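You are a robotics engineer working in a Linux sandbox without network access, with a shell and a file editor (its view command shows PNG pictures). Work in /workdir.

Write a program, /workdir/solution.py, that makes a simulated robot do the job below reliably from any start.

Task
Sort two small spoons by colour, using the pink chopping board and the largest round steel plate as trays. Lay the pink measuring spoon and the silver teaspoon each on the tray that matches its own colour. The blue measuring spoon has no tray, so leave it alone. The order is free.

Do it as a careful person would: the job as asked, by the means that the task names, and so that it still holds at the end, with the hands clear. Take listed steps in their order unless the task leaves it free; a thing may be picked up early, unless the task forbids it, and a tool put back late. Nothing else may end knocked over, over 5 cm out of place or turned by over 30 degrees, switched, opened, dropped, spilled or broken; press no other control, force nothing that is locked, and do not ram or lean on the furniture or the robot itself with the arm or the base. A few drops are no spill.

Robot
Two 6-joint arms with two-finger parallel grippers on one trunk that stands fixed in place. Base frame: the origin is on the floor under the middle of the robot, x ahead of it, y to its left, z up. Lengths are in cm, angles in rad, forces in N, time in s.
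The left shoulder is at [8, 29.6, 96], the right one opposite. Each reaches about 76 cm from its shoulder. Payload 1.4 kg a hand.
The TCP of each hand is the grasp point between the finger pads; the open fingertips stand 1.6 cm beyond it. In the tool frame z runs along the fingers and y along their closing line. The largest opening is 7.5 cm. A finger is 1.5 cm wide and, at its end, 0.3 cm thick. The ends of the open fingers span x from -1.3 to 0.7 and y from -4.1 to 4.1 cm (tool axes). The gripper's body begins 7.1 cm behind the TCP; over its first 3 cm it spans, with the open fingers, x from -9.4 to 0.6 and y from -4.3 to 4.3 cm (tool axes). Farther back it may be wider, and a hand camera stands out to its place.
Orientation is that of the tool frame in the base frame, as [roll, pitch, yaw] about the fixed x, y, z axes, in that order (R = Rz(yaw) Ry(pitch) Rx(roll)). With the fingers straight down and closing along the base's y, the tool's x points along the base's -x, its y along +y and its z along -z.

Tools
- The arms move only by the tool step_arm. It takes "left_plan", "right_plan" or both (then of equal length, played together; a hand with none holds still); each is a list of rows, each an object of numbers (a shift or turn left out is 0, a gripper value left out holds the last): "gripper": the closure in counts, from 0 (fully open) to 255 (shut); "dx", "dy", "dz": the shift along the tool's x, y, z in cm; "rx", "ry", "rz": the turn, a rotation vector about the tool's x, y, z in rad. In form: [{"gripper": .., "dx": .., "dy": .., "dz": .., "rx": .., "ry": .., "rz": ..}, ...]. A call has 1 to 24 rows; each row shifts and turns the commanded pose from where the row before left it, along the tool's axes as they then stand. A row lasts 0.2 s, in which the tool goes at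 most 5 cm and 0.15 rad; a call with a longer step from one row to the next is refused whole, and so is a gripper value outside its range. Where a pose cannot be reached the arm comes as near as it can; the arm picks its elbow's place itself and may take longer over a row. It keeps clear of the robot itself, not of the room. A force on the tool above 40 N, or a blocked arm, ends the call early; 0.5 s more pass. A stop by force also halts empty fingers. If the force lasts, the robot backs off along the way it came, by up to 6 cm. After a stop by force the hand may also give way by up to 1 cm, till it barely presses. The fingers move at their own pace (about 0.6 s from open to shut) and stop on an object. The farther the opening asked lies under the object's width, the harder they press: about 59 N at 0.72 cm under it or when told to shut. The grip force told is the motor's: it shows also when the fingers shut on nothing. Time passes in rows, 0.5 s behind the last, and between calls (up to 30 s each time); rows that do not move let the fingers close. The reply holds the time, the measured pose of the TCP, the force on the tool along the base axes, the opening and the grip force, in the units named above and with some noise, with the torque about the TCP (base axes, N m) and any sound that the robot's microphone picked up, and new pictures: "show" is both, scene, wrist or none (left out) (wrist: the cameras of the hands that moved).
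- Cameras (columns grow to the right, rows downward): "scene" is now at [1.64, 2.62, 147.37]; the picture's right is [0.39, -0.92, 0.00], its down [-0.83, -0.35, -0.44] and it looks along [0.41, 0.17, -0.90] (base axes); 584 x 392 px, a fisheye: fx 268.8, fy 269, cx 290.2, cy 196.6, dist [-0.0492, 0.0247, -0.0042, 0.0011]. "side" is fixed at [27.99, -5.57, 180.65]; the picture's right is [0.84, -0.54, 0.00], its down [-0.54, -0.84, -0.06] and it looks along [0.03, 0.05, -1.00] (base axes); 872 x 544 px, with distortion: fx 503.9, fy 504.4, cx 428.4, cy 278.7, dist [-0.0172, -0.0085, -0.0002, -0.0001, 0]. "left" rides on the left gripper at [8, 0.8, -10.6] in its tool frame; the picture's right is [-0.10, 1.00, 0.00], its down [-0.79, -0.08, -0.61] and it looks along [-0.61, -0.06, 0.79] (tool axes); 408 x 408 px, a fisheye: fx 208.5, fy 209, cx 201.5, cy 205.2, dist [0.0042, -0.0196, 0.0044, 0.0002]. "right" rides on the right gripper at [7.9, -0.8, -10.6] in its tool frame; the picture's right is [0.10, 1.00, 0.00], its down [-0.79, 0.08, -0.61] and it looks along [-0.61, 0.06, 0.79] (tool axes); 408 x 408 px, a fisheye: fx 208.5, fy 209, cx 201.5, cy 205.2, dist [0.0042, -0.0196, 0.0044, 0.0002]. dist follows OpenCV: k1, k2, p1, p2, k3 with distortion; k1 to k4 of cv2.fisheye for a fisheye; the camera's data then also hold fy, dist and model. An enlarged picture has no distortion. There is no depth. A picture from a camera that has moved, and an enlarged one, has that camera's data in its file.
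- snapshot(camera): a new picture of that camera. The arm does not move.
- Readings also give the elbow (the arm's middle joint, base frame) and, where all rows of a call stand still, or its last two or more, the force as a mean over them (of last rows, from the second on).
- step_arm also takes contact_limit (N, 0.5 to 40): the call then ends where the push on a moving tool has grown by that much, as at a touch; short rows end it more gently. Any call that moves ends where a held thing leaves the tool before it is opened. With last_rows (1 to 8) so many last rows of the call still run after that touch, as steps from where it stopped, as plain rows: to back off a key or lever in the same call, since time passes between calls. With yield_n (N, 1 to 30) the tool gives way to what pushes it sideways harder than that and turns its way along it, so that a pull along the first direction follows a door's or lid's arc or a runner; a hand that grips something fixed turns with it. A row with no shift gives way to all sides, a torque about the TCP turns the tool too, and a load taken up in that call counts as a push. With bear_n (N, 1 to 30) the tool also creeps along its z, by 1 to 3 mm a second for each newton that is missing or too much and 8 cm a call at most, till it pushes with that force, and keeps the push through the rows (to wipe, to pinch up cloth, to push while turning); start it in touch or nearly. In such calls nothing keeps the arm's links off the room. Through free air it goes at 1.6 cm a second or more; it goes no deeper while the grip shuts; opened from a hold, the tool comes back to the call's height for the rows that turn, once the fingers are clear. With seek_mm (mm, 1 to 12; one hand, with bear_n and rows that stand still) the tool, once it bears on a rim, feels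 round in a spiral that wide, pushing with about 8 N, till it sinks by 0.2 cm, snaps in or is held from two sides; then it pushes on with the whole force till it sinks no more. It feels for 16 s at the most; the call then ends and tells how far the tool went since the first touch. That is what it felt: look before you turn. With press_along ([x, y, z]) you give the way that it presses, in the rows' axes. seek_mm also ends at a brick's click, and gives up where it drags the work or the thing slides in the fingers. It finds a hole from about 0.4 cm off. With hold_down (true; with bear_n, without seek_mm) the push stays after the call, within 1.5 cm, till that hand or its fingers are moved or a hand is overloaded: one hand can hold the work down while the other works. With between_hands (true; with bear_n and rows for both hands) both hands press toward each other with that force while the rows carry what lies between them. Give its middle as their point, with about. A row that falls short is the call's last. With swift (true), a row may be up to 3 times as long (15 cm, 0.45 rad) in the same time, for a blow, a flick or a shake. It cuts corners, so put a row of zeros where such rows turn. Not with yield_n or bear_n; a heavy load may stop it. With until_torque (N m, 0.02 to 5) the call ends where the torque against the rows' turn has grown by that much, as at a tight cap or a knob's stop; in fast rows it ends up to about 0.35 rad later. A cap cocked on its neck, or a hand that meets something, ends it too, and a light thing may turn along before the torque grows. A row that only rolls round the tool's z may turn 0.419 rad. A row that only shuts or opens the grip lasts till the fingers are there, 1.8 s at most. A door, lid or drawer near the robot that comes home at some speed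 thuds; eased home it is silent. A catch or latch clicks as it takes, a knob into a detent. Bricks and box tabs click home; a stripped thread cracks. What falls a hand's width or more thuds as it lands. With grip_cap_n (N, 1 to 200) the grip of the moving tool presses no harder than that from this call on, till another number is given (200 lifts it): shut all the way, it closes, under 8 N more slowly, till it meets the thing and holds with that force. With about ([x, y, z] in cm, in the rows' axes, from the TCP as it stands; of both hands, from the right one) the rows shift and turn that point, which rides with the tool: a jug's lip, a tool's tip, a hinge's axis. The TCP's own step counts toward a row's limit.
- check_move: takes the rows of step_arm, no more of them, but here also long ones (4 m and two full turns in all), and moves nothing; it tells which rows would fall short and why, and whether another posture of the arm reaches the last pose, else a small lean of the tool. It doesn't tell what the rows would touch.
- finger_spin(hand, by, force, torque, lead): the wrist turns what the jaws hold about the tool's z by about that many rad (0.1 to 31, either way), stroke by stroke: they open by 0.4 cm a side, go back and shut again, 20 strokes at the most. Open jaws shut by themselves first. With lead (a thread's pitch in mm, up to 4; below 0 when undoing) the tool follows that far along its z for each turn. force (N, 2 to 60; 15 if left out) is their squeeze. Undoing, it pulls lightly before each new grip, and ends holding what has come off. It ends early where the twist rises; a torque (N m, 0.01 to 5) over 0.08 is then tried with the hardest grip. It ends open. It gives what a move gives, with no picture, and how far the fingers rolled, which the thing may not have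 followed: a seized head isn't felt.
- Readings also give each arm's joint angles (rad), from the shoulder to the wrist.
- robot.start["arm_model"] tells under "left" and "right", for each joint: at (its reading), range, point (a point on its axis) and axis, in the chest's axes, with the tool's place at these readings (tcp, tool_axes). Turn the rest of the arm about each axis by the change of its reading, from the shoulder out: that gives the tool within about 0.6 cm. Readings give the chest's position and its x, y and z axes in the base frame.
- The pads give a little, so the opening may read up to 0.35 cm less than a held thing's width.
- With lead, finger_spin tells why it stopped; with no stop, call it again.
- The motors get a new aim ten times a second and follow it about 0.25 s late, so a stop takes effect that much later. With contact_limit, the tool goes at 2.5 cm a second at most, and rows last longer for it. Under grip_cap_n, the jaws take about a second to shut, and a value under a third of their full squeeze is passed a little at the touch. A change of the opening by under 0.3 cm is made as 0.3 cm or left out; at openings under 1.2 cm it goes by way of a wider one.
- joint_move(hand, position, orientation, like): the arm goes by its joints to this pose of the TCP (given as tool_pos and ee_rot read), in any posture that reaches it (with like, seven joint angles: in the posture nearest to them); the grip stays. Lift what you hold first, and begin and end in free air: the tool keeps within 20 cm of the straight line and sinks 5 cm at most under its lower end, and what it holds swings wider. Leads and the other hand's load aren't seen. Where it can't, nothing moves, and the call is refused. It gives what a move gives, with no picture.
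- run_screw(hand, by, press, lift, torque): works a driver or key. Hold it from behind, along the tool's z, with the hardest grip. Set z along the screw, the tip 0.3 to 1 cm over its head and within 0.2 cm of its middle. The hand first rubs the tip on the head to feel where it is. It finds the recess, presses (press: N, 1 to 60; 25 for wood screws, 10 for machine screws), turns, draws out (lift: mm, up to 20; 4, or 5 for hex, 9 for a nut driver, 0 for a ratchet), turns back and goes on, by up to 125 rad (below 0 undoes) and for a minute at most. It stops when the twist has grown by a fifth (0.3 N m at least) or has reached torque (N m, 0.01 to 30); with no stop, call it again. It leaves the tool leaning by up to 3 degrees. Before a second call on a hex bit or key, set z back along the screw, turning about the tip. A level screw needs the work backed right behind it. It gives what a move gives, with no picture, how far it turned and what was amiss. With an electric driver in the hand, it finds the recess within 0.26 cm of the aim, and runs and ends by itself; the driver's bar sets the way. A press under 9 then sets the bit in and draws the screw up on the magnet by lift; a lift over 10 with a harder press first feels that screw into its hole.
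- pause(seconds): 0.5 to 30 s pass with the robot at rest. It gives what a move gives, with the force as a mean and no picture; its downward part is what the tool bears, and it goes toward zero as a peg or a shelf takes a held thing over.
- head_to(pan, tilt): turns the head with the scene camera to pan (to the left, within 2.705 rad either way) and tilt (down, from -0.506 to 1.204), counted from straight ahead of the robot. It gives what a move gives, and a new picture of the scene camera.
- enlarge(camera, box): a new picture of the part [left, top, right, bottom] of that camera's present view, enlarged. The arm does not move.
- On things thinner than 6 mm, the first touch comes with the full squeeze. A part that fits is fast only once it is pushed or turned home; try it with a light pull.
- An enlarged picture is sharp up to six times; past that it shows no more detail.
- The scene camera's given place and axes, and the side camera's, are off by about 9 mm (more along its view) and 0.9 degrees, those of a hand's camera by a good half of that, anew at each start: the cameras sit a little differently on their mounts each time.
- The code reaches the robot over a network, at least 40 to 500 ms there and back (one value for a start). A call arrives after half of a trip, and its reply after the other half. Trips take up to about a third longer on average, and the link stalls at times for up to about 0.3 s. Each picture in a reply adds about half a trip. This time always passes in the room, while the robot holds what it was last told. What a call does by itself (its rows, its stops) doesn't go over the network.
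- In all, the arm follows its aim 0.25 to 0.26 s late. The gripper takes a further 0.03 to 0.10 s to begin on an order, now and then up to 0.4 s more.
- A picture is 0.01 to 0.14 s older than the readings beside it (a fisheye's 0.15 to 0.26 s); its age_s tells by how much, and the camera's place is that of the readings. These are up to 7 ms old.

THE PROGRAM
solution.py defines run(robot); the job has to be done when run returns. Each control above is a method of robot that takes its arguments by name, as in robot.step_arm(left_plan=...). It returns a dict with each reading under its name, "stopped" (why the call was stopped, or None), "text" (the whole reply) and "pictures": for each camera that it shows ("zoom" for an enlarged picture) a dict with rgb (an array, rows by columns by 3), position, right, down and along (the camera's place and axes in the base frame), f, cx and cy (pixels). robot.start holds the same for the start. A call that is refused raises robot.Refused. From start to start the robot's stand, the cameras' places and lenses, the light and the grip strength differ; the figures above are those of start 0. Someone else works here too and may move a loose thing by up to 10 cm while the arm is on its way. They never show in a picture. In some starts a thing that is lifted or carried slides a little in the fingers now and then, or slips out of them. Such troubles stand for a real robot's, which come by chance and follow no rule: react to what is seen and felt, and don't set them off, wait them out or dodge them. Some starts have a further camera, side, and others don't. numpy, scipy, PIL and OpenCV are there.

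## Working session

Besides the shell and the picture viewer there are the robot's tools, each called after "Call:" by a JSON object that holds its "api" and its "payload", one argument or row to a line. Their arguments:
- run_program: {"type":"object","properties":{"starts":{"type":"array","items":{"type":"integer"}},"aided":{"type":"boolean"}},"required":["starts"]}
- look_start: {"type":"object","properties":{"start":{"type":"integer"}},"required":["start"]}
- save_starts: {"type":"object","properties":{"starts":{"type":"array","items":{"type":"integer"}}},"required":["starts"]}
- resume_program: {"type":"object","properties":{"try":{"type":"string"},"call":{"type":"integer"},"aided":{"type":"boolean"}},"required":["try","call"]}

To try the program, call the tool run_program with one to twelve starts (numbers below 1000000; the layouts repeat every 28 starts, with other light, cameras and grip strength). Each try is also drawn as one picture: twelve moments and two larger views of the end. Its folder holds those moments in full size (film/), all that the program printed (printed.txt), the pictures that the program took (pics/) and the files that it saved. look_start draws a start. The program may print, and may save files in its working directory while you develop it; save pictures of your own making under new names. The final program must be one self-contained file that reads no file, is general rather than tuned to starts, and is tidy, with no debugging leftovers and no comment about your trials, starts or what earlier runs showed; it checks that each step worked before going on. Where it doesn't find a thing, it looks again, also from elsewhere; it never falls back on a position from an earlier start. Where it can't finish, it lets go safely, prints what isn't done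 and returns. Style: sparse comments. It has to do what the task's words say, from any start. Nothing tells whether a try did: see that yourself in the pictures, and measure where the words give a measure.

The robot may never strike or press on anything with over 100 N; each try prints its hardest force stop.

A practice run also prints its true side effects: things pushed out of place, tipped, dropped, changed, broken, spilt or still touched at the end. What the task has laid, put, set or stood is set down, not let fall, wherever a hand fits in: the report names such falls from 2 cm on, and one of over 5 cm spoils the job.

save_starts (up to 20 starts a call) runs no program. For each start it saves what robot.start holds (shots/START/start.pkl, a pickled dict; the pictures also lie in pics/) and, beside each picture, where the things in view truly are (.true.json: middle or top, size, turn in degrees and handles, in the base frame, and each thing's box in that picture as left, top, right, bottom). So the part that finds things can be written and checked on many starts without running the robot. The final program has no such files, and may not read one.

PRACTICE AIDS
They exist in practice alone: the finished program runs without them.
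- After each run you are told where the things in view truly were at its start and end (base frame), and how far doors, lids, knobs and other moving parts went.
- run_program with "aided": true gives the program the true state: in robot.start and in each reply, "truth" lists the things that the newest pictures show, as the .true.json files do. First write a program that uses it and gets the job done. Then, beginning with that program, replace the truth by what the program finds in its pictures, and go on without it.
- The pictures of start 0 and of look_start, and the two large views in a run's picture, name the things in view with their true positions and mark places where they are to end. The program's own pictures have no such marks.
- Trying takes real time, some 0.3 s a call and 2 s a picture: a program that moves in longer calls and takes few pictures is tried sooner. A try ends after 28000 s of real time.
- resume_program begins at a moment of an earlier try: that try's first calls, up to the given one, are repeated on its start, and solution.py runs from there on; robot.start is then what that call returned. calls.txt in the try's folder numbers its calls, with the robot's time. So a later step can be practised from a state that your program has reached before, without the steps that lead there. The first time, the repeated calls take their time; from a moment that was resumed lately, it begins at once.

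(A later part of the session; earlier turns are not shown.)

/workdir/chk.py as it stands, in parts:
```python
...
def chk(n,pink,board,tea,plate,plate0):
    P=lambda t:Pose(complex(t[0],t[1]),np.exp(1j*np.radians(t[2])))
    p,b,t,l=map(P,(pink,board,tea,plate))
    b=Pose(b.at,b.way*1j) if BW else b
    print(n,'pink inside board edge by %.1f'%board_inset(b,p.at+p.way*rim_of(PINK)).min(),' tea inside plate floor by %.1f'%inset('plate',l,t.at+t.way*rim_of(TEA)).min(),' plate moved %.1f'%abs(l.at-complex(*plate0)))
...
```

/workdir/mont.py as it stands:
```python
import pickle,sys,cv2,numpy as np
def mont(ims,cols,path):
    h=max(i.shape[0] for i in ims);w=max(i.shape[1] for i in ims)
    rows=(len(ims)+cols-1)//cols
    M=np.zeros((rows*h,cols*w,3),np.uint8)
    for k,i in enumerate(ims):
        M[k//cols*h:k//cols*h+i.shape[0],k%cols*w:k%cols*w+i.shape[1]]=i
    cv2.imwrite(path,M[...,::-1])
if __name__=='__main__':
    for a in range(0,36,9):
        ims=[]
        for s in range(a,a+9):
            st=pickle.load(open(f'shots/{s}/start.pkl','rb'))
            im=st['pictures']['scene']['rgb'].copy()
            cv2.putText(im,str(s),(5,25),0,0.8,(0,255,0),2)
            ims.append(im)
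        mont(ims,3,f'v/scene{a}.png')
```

```bash
cd /workdir && python - <<'E'
from chk import *
A,B,C=(55.9,19.8,-45),(59.4,16.3,-45),(62.9,19.8,-45);a,b,c=(31.8,.7),(35.4,-2.8),(38.9,.7)
for r in [(400022,(57.4,14.7,-43),C,(38.2,-.7,-62),(40,.8,0),c),(412345,(57.5,15.3,-46),B,(33.7,-3.8,-60),(36.2,-3,0),b),(423456,(55.2,11,-31),C,(38.6,-.2,-63),(39.3,.6,0),c),(434567,(58.2,16.3,-26),C,(37.3,-1.2,-36),(39.3,.9,0),c),(445678,(59.6,16.2,-42),B,(34.6,-5,-46),(35.2,-3.5,0),b),(456789,(58.7,17.3,-41),B,(34,-5.8,-49),(35.2,-3.2,0),b),(467890,(57.8,14.5,-36),C,(36.9,-1.9,-43),(38.7,.8,0),c),(478901,(55.6,12.3,-44),B,(34.8,-4.9,-62),(36.2,-3,0),b),(489012,(55.3,16.8,57),B,(35,-3.3,-48),(35.8,-2.7,0),b),(490123,(56.8,13.7,-43),B,(34.4,-4.1,-60),(35.3,-3,0),b),(501234,(57,20.7,-28),A,(31.2,-1.6,-42),(32.3,.4,0),a),(512346,(59,16.8,-43),B,(33.5,-4.6,-61),(35,-3.1,0),b)]:chk(*r)
import glob
from mont import mont
ims=[]
for d in sorted(glob.glob('runs/025_*')):
    im=cv2.imread(sorted(glob.glob(d+'/pics/*_zoom.png'))[-1])[...,::-1];im=cv2.resize(im,(420,int(420*im.shape[0]/im.shape[1]))).copy()
    cv2.putText(im,d[14:],(4,18),0,.6,(0,255,0),2);ims.append(im)
mont(ims,4,'v/b.png')
E
```

```text
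400022 pink inside board edge by 4.2  tea inside plate floor by 2.5  plate moved 1.1
412345 pink inside board edge by 3.9  tea inside plate floor by 2.5  plate moved 0.8
423456 pink inside board edge by 3.6  tea inside plate floor by 2.9  plate moved 0.4
434567 pink inside board edge by 3.8  tea inside plate floor by 2.6  plate moved 0.4
445678 pink inside board edge by 4.1  tea inside plate floor by 2.6  plate moved 0.7
456789 pink inside board edge by 3.3  tea inside plate floor by 1.8  plate moved 0.4
467890 pink inside board edge by 4.2  tea inside plate floor by 2.1  plate moved 0.2
478901 pink inside board edge by 4.1  tea inside plate floor by 2.1  plate moved 0.8
489012 pink inside board edge by 4.8  tea inside plate floor by 3.4  plate moved 0.4
490123 pink inside board edge by 4.3  tea inside plate floor by 2.8  plate moved 0.2
501234 pink inside board edge by 4.3  tea inside plate floor by 2.5  plate moved 0.6
512346 pink inside board edge by 3.9  tea inside plate floor by 2.5  plate moved 0.5
```

View /workdir/v/b.png

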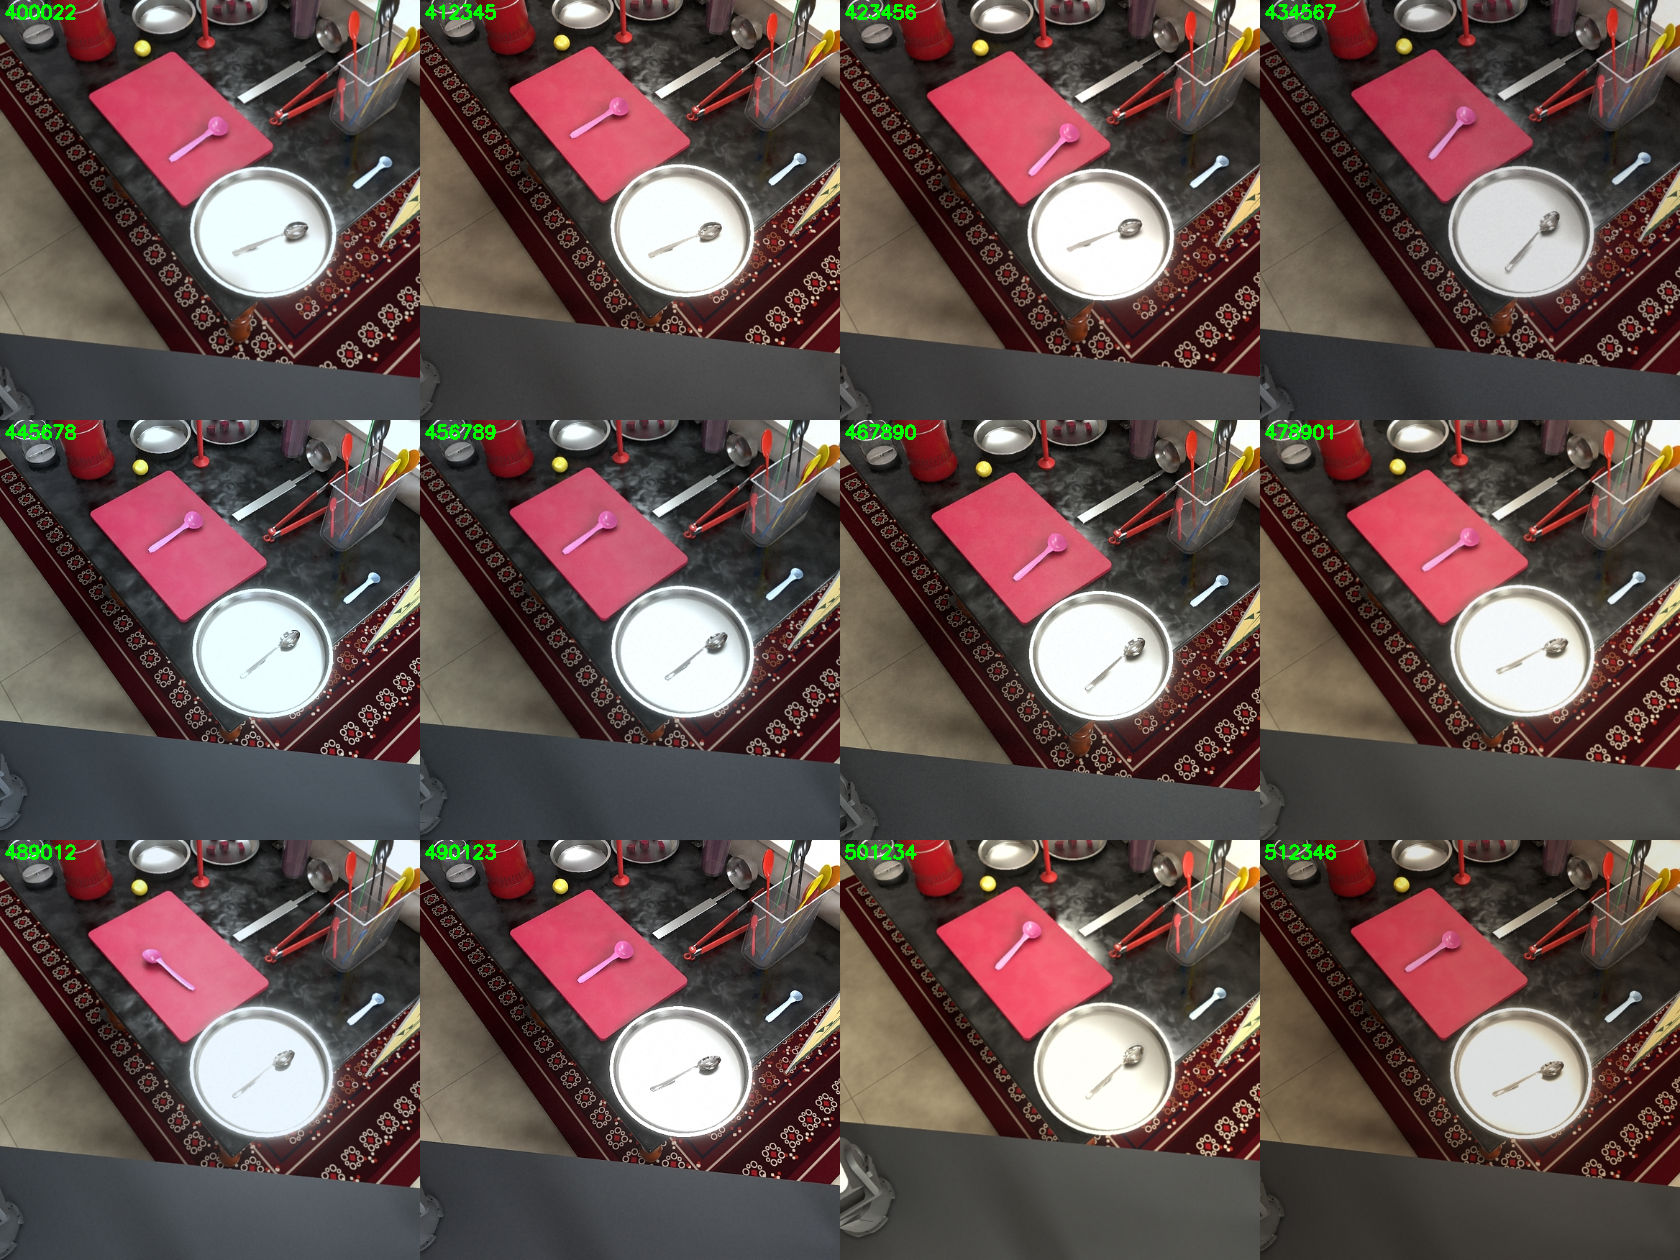

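```bash
cd /workdir && cmp core.py solution.py && echo same && wc -l solution.py && ls && cat chk.py
```

```text
same
965 solution.py
an1.py
an2.py
an20.py
an21.py
an22.py
an23.py
an24.py
an25.py
an26.py
an27.py
an28.py
an29.py
an3.py
an30.py
an31.py
an32.py
an4.py
an40.py
an41.py
an42.py
an43.py
an44.py
an45.py
an5.py
chk.py
core.py
core_v1.py
core_v2.py
core_v3.py
core_v4.py
core_v5.py
core_v6.py
data
ev.py
ev2.pkl
ev2.py
ev3.py
ev4.py
ev5.py
ev6.py
exp2.py
geo.py
hidden.txt
kin.py
lib.py
lin.py
mkdata.py
mkset.py
mont.py
pg.py
pics
runs
set.pkl
shots
show.py
solution.py
start0
tab.py
tail.py
tail_drop.py
tr.sh
trn.py
trn2.py
trn3.py
trn4.py
trn_pink.pkl
trn_tea.pkl
trn_tea0.pkl
trn_tea2.pkl
v
views
from core import *
import sys
def chk(n,pink,board,tea,plate,plate0):
    P=lambda t:Pose(complex(t[0],t[1]),np.exp(1j*np.radians(t[2])))
    p,b,t,l=map(P,(pink,board,tea,plate))
    b=Pose(b.at,b.way*1j) if BW else b
    print(n,'pink inside board edge by %.1f'%board_inset(b,p.at+p.way*rim_of(PINK)).min(),' tea inside plate floor by %.1f'%inset('plate',l,t.at+t.way*rim_of(TEA)).min(),' plate moved %.1f'%abs(l.at-complex(*plate0)))
BW=0
if __name__=='__main__':
    A,B,C=(55.9,19.8,-45),(59.4,16.3,-45),(62.9,19.8,-45);a,b,c=(31.8,.7),(35.4,-2.8),(38.9,.7)
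    for r in [(101,(57,14.7,-43),B,(33.3,-4.2,-70),(35.4,-3.5,0),b),(202,(57.4,21.1,-26),A,(31.8,-.2,-62),(32.4,.7,0),a),(303,(54.7,11.2,-44),B,(35.2,-4.8,-62),(36,-2.9,0),b),(404,(56.1,12.2,-51),C,(37.9,-2.3,-64),(39.4,.1,0),c),(505,(57.7,17.5,-43),C,(36.9,.2,-62),(39.8,.6,0),c),(606,(57.2,13.4,-44),B,(34.7,-4.7,-61),(35,-3.3,0),b),(707,(58.4,16.5,-43),C,(35.6,-.7,-61),(38.6,.4,0),c),(808,(57.5,14.7,-43),B,(33.3,-3.6,-61),(34.7,-3.2,0),b),(909,(57,14.9,-24),B,(34.2,-4.7,-61),(34.7,-3.5,0),b),(1010,(59.2,15.8,-43),B,(34.9,-2.9,-50),(35.1,-3.4,0),b),(1111,(59,15.9,-25),B,(34.1,-5.8,-60),(35.7,-3.8,0),b),(1212,(57.9,14.1,-20),B,(35,-3.7,-61),(35.4,-2.9,0),b)]:chk(*r)
```

```bash
cd /workdir && sed -n 1,420p solution.py
```

```text
"""Lays the pink measuring spoon on the pink board and the teaspoon on the large steel plate.

Lengths are in cm. Places and directions on the counter are complex numbers, x + iy.
"""
from collections import namedtuple
from itertools import product

import cv2
import numpy as np
from scipy import ndimage
from scipy.optimize import least_squares
from scipy.spatial.transform import Rotation

Shape = namedtuple("Shape", "name tray length bowl handle rise widest_grip")
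Pose = namedtuple("Pose", "at way")
Hold = namedtuple("Hold", "shape pose taken_at way lean")

PINK = Shape("pink measuring spoon", "board", 13.5, (2.0, 2.0), (0.65, 0.45), 1.4, 1.5)
TEA = Shape("teaspoon", "plate", 14.0, (2.2, 1.45), (0.45, 0.25), 1.2, 0.9)
SPOONS = (TEA, PINK)

# How much each layer of a picture speaks for a spoon, by region of its shape.
CUES = {
    TEA.name: {
        "lines": {"sides": 1.7, "behind": -0.3, "bowl": 0.5, "lip": 1.1},
        "detail": {"beside": -1.6},
        "speckle": {"tail": 0.8, "behind": -0.7, "bowl": 0.5, "lip": 0.8, "around": -0.9},
        "pink": {"sides": -1.2, "bowl": -0.5},
        "board": {"core": -0.6, "beside": 0.55, "bowl": -1.1},
        "hidden": {"around": 0.75},
    },
    PINK.name: {
        "lines": {"sides": 0.6, "lip": 0.5},
        "speckle": {"tail": 0.5},
        "pink": {"core": 1.5, "beside": -1.0, "behind": -0.9, "bowl": 1.2, "around": -0.5},
        "hidden": {"around": 0.75},
    },
}
FOUND, TRACKED = 2.55, 2.0
ALL_WAYS = np.exp(2j * np.pi * np.arange(60) / 60)

BOARD_HALF = (11.0, 17.5)
PLATE_RADIUS, PLATE_FLOOR_RADIUS, PLATE_RIM = 12.4, 10.4, 2.4
FLOOR = {"board": 1.2, "plate": 0.4, "counter": 0.0}

TIP = np.array([0.7, 0.0, 1.6])
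UP = np.array([0.0, 0.0, 1.0])
FINGER = (
    [[0.7, 0, 1.6], [0.7, 0.15, 1.6], [-0.9, 0, 1.6], [0.7, 0.68, -0.3], [-1.7, 0, -0.3]],
    [[0.7, 0, -0.3], [0.7, 0.68, -0.3], [-1.7, 0, -0.3], [0.7, 2.7, -6], [0.7, 0, -7], [-4.5, 0, -7]],
)
PAD = 0.09
WIDE, NARROW = 3.4, 2.3
EMPTY_GAP = 0.13
GRIP_FORCE = 30
CARRY_HEIGHT = PLATE_RIM + 2.1
TRIES = 8
LEAST_BEND, EASY_BEND = 0.45, 0.8
LEANS = np.radians(np.arange(18, 39, 2))


class Trouble(Exception):
    pass


# Geometry

def turn(vector):
    return cv2.Rodrigues(np.asarray(vector, float))[0]


def turn_of(matrix):
    return Rotation.from_matrix(matrix).as_rotvec()


def point(at, z):
    at = np.asarray(at)
    return np.stack([at.real, at.imag, np.zeros(at.shape) + z], -1)


def flat(points):
    return points[..., 0] + 1j * points[..., 1]


def hand_frame(way, lean):
    """Fingers down, closing across `way` and leaning toward it."""
    return turn([0, 0, np.angle(way)]) @ turn([0, -lean, 0]) @ np.diag([-1.0, 1.0, -1.0])


def heading(frame):
    return -flat(frame[:, 0]) / abs(flat(frame[:, 0]))


def board_inset(board, at):
    local = (at - board.at) / board.way
    dx, dy = np.abs(local.real) - BOARD_HALF[0] + 1, np.abs(local.imag) - BOARD_HALF[1] + 1
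    return 1 - np.hypot(np.maximum(dx, 0), np.maximum(dy, 0)) - np.minimum(np.maximum(dx, dy), 0)


def inset(tray, pose, at):
    """How far places lie inside the level part of a tray."""
    return board_inset(pose, at) if tray == "board" else PLATE_FLOOR_RADIUS - np.abs(at - pose.at)


def outline(shape):
    """Points and outward normals along the handle and round the bowl, the bowl toward +x."""
    a, b = shape.bowl
    along = np.linspace(0.3 - shape.length / 2, shape.length / 2 - 2 * a - 0.6, 14)
    half = np.linspace(*shape.handle, 14)
    angle = np.linspace(-2.5, 2.5, 18)
    normal = b * np.cos(angle) + 1j * a * np.sin(angle)
    handle = np.r_[along + 1j * half, along - 1j * half], np.repeat([1j, -1j], 14)
    bowl = shape.length / 2 - a + a * np.cos(angle) + 1j * b * np.sin(angle), normal / np.abs(normal)
    return handle, bowl


def rim_of(shape):
    return np.concatenate([part[0] for part in outline(shape)])


# Pictures

class Picture:
    def __init__(self, data):
        self.rgb = data["rgb"]
        self.position = np.array(data["position"], float)
        self.axes = np.array([data["right"], data["down"], data["along"]], float)
        self.focal = np.array([data["f"], data.get("fy", data["f"])])
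        self.centre = np.array([data["cx"], data["cy"]])
        self.fisheye = np.r_[np.ravel(data["dist"])[::-1], 1] if data.get("model") == "fisheye" else None
        self.clear = np.ones(self.rgb.shape[:2], np.uint8)
        if self.fisheye is not None:
            rows, columns = np.indices(self.clear.shape)
            self.clear[np.hypot(columns - self.centre[0], rows - self.centre[1]) > 1.02 * self.focal[0]] = 0

    def project(self, points):
        v = (points - self.position) @ self.axes.T
        if self.fisheye is None:
            scale = 1 / np.maximum(v[..., 2], 1e-3)
        else:
            radius = np.hypot(v[..., 0], v[..., 1]) + 1e-9
            angle = np.minimum(np.arctan2(radius, v[..., 2]), 1.5)
            scale = angle * np.polyval(self.fisheye, angle ** 2) / radius
        return v[..., :2] * scale[..., None] * self.focal + self.centre

    def rays(self, pixels):
        v = (pixels - self.centre) / self.focal
        radius = np.hypot(v[..., 0], v[..., 1]) + 1e-9
        angle = np.arctan(radius)
        if self.fisheye is not None:
            for _ in range(6):
                angle = radius / np.polyval(self.fisheye, angle ** 2)
        return np.c_[v * (np.sin(angle) / radius)[:, None], np.cos(angle)] @ self.axes

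    def tilt(self, pivot, vector):
        rotation = turn(vector)
        self.position = pivot + rotation @ (self.position - pivot)
        self.axes = self.axes @ rotation.T


def on_level(origin, rays, z):
    return flat(origin + rays * ((origin[2] - z) / np.maximum(-rays[:, 2], 0.05))[:, None])


def redness(rgb):
    rgb = rgb.astype(np.float32)
    return (rgb[..., 0] - rgb[..., 1]) / (rgb[..., 0] + rgb[..., 1] + 40)


def blueing(rgb):
    """Hue among the reds: about 0 for red, 1 for magenta."""
    rgb = rgb.astype(np.float32)
    return (rgb[..., 2] - rgb[..., 1]) / np.maximum(rgb[..., 0] - rgb[..., 1], 10)


def ramp(value, low, high):
    return np.clip((value - low) / (high - low), 0, 1).astype(np.float32)


class TopView:
    """A picture redrawn as seen from straight above the level z."""
    CELL = 0.1

    def __init__(self, picture, middle, half, z):
        steps = np.arange(-half, half, self.CELL)
        self.corner = middle - half * (1 + 1j)
        self.places = middle + steps + 1j * steps[:, None]
        self.pixels = picture.project(point(self.places, z)).astype(np.float32)
        self.rgb = cv2.remap(picture.rgb, self.pixels, None, cv2.INTER_LINEAR, borderMode=cv2.BORDER_REPLICATE)
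        self.seen = self.redraw(picture.clear).astype(np.float32)
        self.depth = picture.position[2] - z
        self.sharpness = 1 / (1 + (np.abs(self.places - flat(picture.position)) / self.depth) ** 2)

    def redraw(self, layer):
        return cv2.remap(layer, self.pixels, None, cv2.INTER_LINEAR)

    def edges(self, blur):
        """Edge strength (0 to 1) and twice the normal's angle, as one complex number."""
        logs = cv2.GaussianBlur(np.log(self.rgb.astype(np.float32) + 40), None, 0.8)
        slope = (cv2.Sobel(logs, -1, 1, 0) + 1j * cv2.Sobel(logs, -1, 0, 1)) / 8
        edge = (slope ** 2).mean(2) / ((np.abs(slope) ** 2).mean(2) + 0.025 ** 2)
        return ndimage.gaussian_filter(edge * cv2.erode(self.seen, None), blur / self.CELL)

    def sample(self, layer, at):
        cells = (at - self.corner) / self.CELL
        return ndimage.map_coordinates(layer, [cells.imag, cells.real], order=1)

    def peaks(self, terms, ways, count, prior):
        """The best poses of a stencil, given as (layer, points, weights); complex layers hold edges."""
        best = way_of = None
        for way in ways:
            total = 0
            for layer, points, weights in terms:
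                cells = np.round(points * way / (2 * self.CELL))
                size = int(np.abs(cells).max()) + 1
                kernel = np.zeros((2 * size + 1,) * 2, complex)
                np.add.at(kernel, (cells.imag.astype(int) + size, cells.real.astype(int) + size), weights)
                pairs = [(layer, kernel.real)]
                if np.iscomplexobj(layer):
                    kernel *= way ** 2
                    pairs = [(layer.real, kernel.real), (layer.imag, kernel.imag)]
                for values, part in pairs:
                    total = total + cv2.filter2D(values[::2, ::2].astype(np.float32), -1, part,
                                                 borderType=cv2.BORDER_CONSTANT)
            if best is None:
                best, way_of = total, np.full(total.shape, way, complex)
            way_of[total > best] = way
            best = np.maximum(best, total)
        best = best + prior(self.places[::2, ::2])
        rows, columns = np.nonzero(best == ndimage.maximum_filter(best, 9))
        order = np.argsort(-best[rows, columns])[:count]
        return [(Pose(self.corner + 2 * self.CELL * (c + 1j * r), way_of[r, c]), best[r, c])
                for r, c in zip(rows[order], columns[order])]


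# Finding the trays

def board_colour(picture):
    """Masks of what has the board's colour and of what is much darker; glare and spoons are in neither."""
    rgb = cv2.GaussianBlur(picture.rgb, None, 0.8)
    red = redness(rgb) * (blueing(rgb) > 0) * (blueing(rgb) < 0.36) * picture.clear
    bright = ndimage.binary_opening((red > 0.2) & (rgb[..., 0] > 100), iterations=2)
    level, usual = (np.median(rgb[bright, 0]), np.median(red[bright])) if bright.any() else (255, 1)
    board = ndimage.binary_opening((red > min(0.75 * usual, 0.26)) & (rgb[..., 0] > 0.62 * level), iterations=2)
    return board, (rgb[..., 0] < 0.55 * level) & (picture.clear > 0)


def board_blob(picture):
    labels, _ = ndimage.label(board_colour(picture)[0])
    return labels == 1 + np.argmax(np.bincount(labels.ravel(), minlength=2)[1:])


def board_hue(picture):
    return float(np.median(blueing(picture.rgb)[board_blob(picture)]))


def board_rays(picture):
    """Lines of sight to where the board meets the darker counter."""
    blob = ndimage.binary_fill_holes(board_blob(picture))
    edge = blob & ~ndimage.binary_erosion(blob) & ndimage.binary_erosion(picture.clear, iterations=3)
    edge &= ndimage.binary_dilation(board_colour(picture)[1], iterations=len(blob) // 120)
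    pixels = np.argwhere(edge)[:, ::-1].astype(float)
    return picture.rays(pixels[::1 + len(pixels) // 250]) if len(pixels) > 60 else None


def fit_board(picture, rays, guess, z, pivot, slack):
    """Fits the board's pose and, within `slack`, the height of its top and the camera's tilt about `pivot`."""
    if rays is None:
        return None
    depth = picture.position[2] - z

    def misses(x):
        rotation = turn([x[4], x[5], 0])
        origin = pivot + rotation @ (picture.position - pivot)
        at = on_level(origin, rays @ rotation.T, z + x[3])
        board = Pose(guess.at + x[0] + 1j * x[1], guess.way * np.exp(1j * x[2]))
        return board, at, board_inset(board, at) * depth / np.linalg.norm(point(at, z + x[3]) - origin, axis=1)

    x, limits = np.zeros(6), np.r_[8, 8, 0.4, slack]
    for scale in (1.0, 0.4, 0.15):
        x = least_squares(lambda x: np.r_[scale * np.arctan(misses(x)[2] / scale), 0.1 * x / limits], x,
                          bounds=(-limits, limits), x_scale=limits, max_nfev=25).x
    board, at, miss = misses(x)
    local = (at[np.abs(miss) < 0.35] - board.at) / board.way
    sides = np.argmax(np.array([local.real, local.imag, -local.real, -local.imag]).T / np.tile(BOARD_HALF, 2), 1)
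    if len(sides) < 0.6 * len(rays) or np.bincount(sides, minlength=4).min() < 4:
        return None
    return board, z + x[3], np.r_[x[4:], 0]


def find_whole_board(picture):
    """The board's pose and the height of its top, which follows from its size."""
    rays = board_rays(picture)
    if rays is None:
        return None
    unit = on_level(picture.position, rays, picture.position[2] - 1) - flat(picture.position)
    middle, sides, angle = cv2.minAreaRect(point(100 * unit, 0)[:, :2].astype(np.float32))
    depth = 200 * np.sqrt(np.prod(BOARD_HALF) / max(np.prod(sides), 1))
    way = np.exp(1j * np.radians(angle)) * (1 if sides[0] < sides[1] else 1j)
    guess = Pose(flat(picture.position) + complex(*middle) * depth / 100, way)
    fit = fit_board(picture, rays, guess, picture.position[2] - depth, picture.position, [10, 1e-4, 1e-4])
    return fit and fit[:2]


def find_board(picture, near, z):
    """The pose, close to `near`, at which the board covers most of its colour and least of the dark."""
    view = TopView(picture, near.at, 33, z)
    red, dark = (view.redraw(mask.astype(np.float32)) * view.sharpness for mask in board_colour(picture))
    area = (np.arange(-10.9, 11, 0.2) + 1j * np.arange(-17.4, 17.5, 0.2)[:, None]).ravel()
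    ways = near.way * np.exp(1j * np.radians(np.arange(-24, 25, 3)))
    board, score = view.peaks([(red - dark, area, 1.0)], ways, 1, lambda at: -np.abs(at - near.at) / 100)[0]
    covered = view.sample(view.sharpness * view.seen, board.at + board.way * area).sum()
    return board if score > 0.55 * covered > 0 and abs(board.at - near.at) < 13 else None


def find_plate(picture, near, reach, counter):
    """The circle of the rim; seen from close by, its size is allowed for an error in the camera's height."""
    view = TopView(picture, near, reach + PLATE_RADIUS + 1, counter + PLATE_RIM)
    edges, colour, foot = view.edges(0.2), np.abs(redness(view.rgb)), flat(picture.position)
    normals = np.exp(2j * np.pi * np.arange(90) / 90)
    fits = []
    for error in np.arange(-1.2, 1.3, 0.4):
        scale = 1 + error / (picture.position[2] - counter - PLATE_RIM)
        radii = scale * PLATE_RADIUS + np.array([-0.6, -0.3, 0.0])
        stencil = (edges, np.outer(radii, normals).ravel(), np.tile(normals ** 2, 3) / 270)
        for plate, score in view.peaks([stencil], [1], 3, lambda at: -np.abs(at - near) / 1000):
            seen = view.sample(view.seen, plate.at + radii[-1] * normals).mean()
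            if score > 0.4 * max(seen, 0.45) and np.median(view.sample(colour, plate.at + 6 * normals)) < 0.15:
                fits.append((score - 0.03 * abs(error), Pose(foot + (plate.at - foot) / scale, 1)))
    return max(fits, key=lambda fit: fit[0])[1] if fits else None


# Finding the spoons

def spoon_layers(view, picture, hue):
    """Fine detail tells steel from its soft reflections: it runs in lines on the handle and speckles the bowl."""
    rgb = picture.rgb.astype(np.float32)
    fine = view.redraw(cv2.GaussianBlur(rgb, None, 0.6) - cv2.GaussianBlur(rgb, None, 1.5))
    slope = (cv2.Sobel(fine, -1, 1, 0) + 1j * cv2.Sobel(fine, -1, 0, 1)) / 8
    energy = ndimage.gaussian_filter((np.abs(slope) ** 2).mean(2), 1)
    seen = view.seen * (view.sharpness > 0.13)
    open_view = seen * view.redraw(cv2.erode(picture.clear, np.ones((5, 5), np.uint8)))
    grain = np.percentile(np.append(energy[open_view > 0], 0), 30)
    gain = open_view / (energy + 1 + 6 * grain)
    lines, detail = gain * ndimage.gaussian_filter((slope ** 2).mean(2), 1), gain * energy
    red, green, blue = np.moveaxis(view.rgb.astype(np.float32), 2, 0)
    pink = ramp(np.minimum(red, blue) - green, 3, 25) * ramp(blueing(view.rgb) - hue, 0.05, 0.14) * ramp(red, 80, 130)
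    return {"lines": lines, "detail": detail, "pink": seen * pink, "hidden": 1 - open_view,
            "speckle": 2 * (ndimage.gaussian_filter(detail, 4) - np.abs(ndimage.gaussian_filter(lines, 4))),
            "board": seen * ramp(redness(view.rgb), 0.2, 0.32) * (1 - pink)}


def spoon_stencil(shape):
    """For each layer, weighted points on and round the spoon; weights for lines hold the direction expected."""
    (sides, across), (lip, outward) = outline(shape)
    end, middle = -shape.length / 2, shape.length / 2 - shape.bowl[0]
    regions = {"core": sides.real + 0.4j * sides.imag, "sides": sides, "beside": sides + 0.8 * across,
               "tail": end + np.array([0, 0.3 + 0.2j, 0.3 - 0.2j, 0.6]),
               "behind": (end - np.array([[0.8], [1.4], [2.0]]) + np.array([-0.3j, 0, 0.3j])).ravel(),
               "bowl": middle + np.r_[0.7 * (lip - middle), 0.3 * (lip[::2] - middle)],
               "lip": lip, "around": lip + 0.9 * outward}
    for layer, cues in CUES[shape.name].items():
        weights = []
        for region, weight in cues.items():
            if layer == "lines":
                weight = weight * (outward if region == "lip" else 1j) ** 2
            weights.append(weight * np.ones(len(regions[region])) / len(regions[region]))
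        yield layer, np.concatenate([regions[region] for region in cues]), np.concatenate(weights)


def fit_spoon(view, terms, shape, pose):
    """Moves both ends of the stencil to fit. Seen from close by, a raised spoon looks longer than it is."""
    grid = (np.arange(-1, 2) + 1j * np.arange(-1, 2)[:, None]).ravel()
    moves = np.stack(np.meshgrid(grid, grid), -1).reshape(-1, 2) * pose.way
    ends = pose.at + pose.way * shape.length * np.array([-0.5, 0.5])
    for step in (0.8, 0.8, 0.5, 0.5, 0.25, 0.25, 0.12, 0.06):
        options = ends + step * moves
        span = (options[:, 1:] - options[:, :1]) / shape.length
        way, stretch = span / np.abs(span), np.abs(span[:, 0])
        scores = -8 * (np.maximum(0.92 - stretch, 0) + np.maximum(stretch - 1.04 - 4 / view.depth, 0))
        for layer, points, weights in terms:
            values = view.sample(layer, options.mean(1, keepdims=True) + span * points.real + 1j * way * points.imag)
            scores += (values * np.conj(weights * way ** 2 if np.iscomplexobj(layer) else weights)).real.sum(1)
        ends = options[np.argmax(scores)]
    return ends, scores.max()


def find_spoon(picture, shape, hue, near, reach, ways, floor_at, prior):
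    """The best pose within `reach`, in one of the directions `ways`, and its score."""
    z = floor_at(near) + shape.rise / 2
    view = TopView(picture, near, reach + shape.length / 2 + 4, z)
    layers = spoon_layers(view, picture, hue)
    fine, coarse = ([(ndimage.gaussian_filter(layers[name], blur), *rest) for name, *rest in spoon_stencil(shape)]
                    for blur in (0.8, 1.6))
    fits = []
    for pose, _ in view.peaks(coarse, ways, 6, lambda at: prior(at) - 9 * (np.abs(at - near) > reach)):
        ends, score = fit_spoon(view, fine, shape, pose)
        rays = point(ends, z) - picture.position
        tail, head = on_level(picture.position, rays / np.linalg.norm(rays, axis=1, keepdims=True),
                              floor_at(ends.mean()) + np.array([0.25, shape.rise]))
        way = (head - tail) / abs(head - tail)
        at = np.average([tail + way * shape.length / 2, head - way * shape.length / 2],
                        weights=view.sample(view.sharpness, ends) ** 2 + 1e-6)
        fits.append((Pose(at, way), score + prior(at)))
    return max(fits, key=lambda fit: fit[1])


# The fingers in the hand camera

def finger_mask(picture, arm, camera_shift=0):
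    mask = np.zeros(picture.clear.shape, np.uint8)
    for side in (-1, 1):
        for part in FINGER:
            corners = (np.array(part) + [0, arm.gap / 2 + PAD, 0]) * [1, side, 1]
            pixels = picture.project(arm.tcp + corners @ arm.frame.T - camera_shift)
            cv2.fillConvexPoly(mask, cv2.convexHull(np.round(pixels * 16).astype(np.int32)), 1, shift=4)
    return mask


def mount_error(picture, arm):
```

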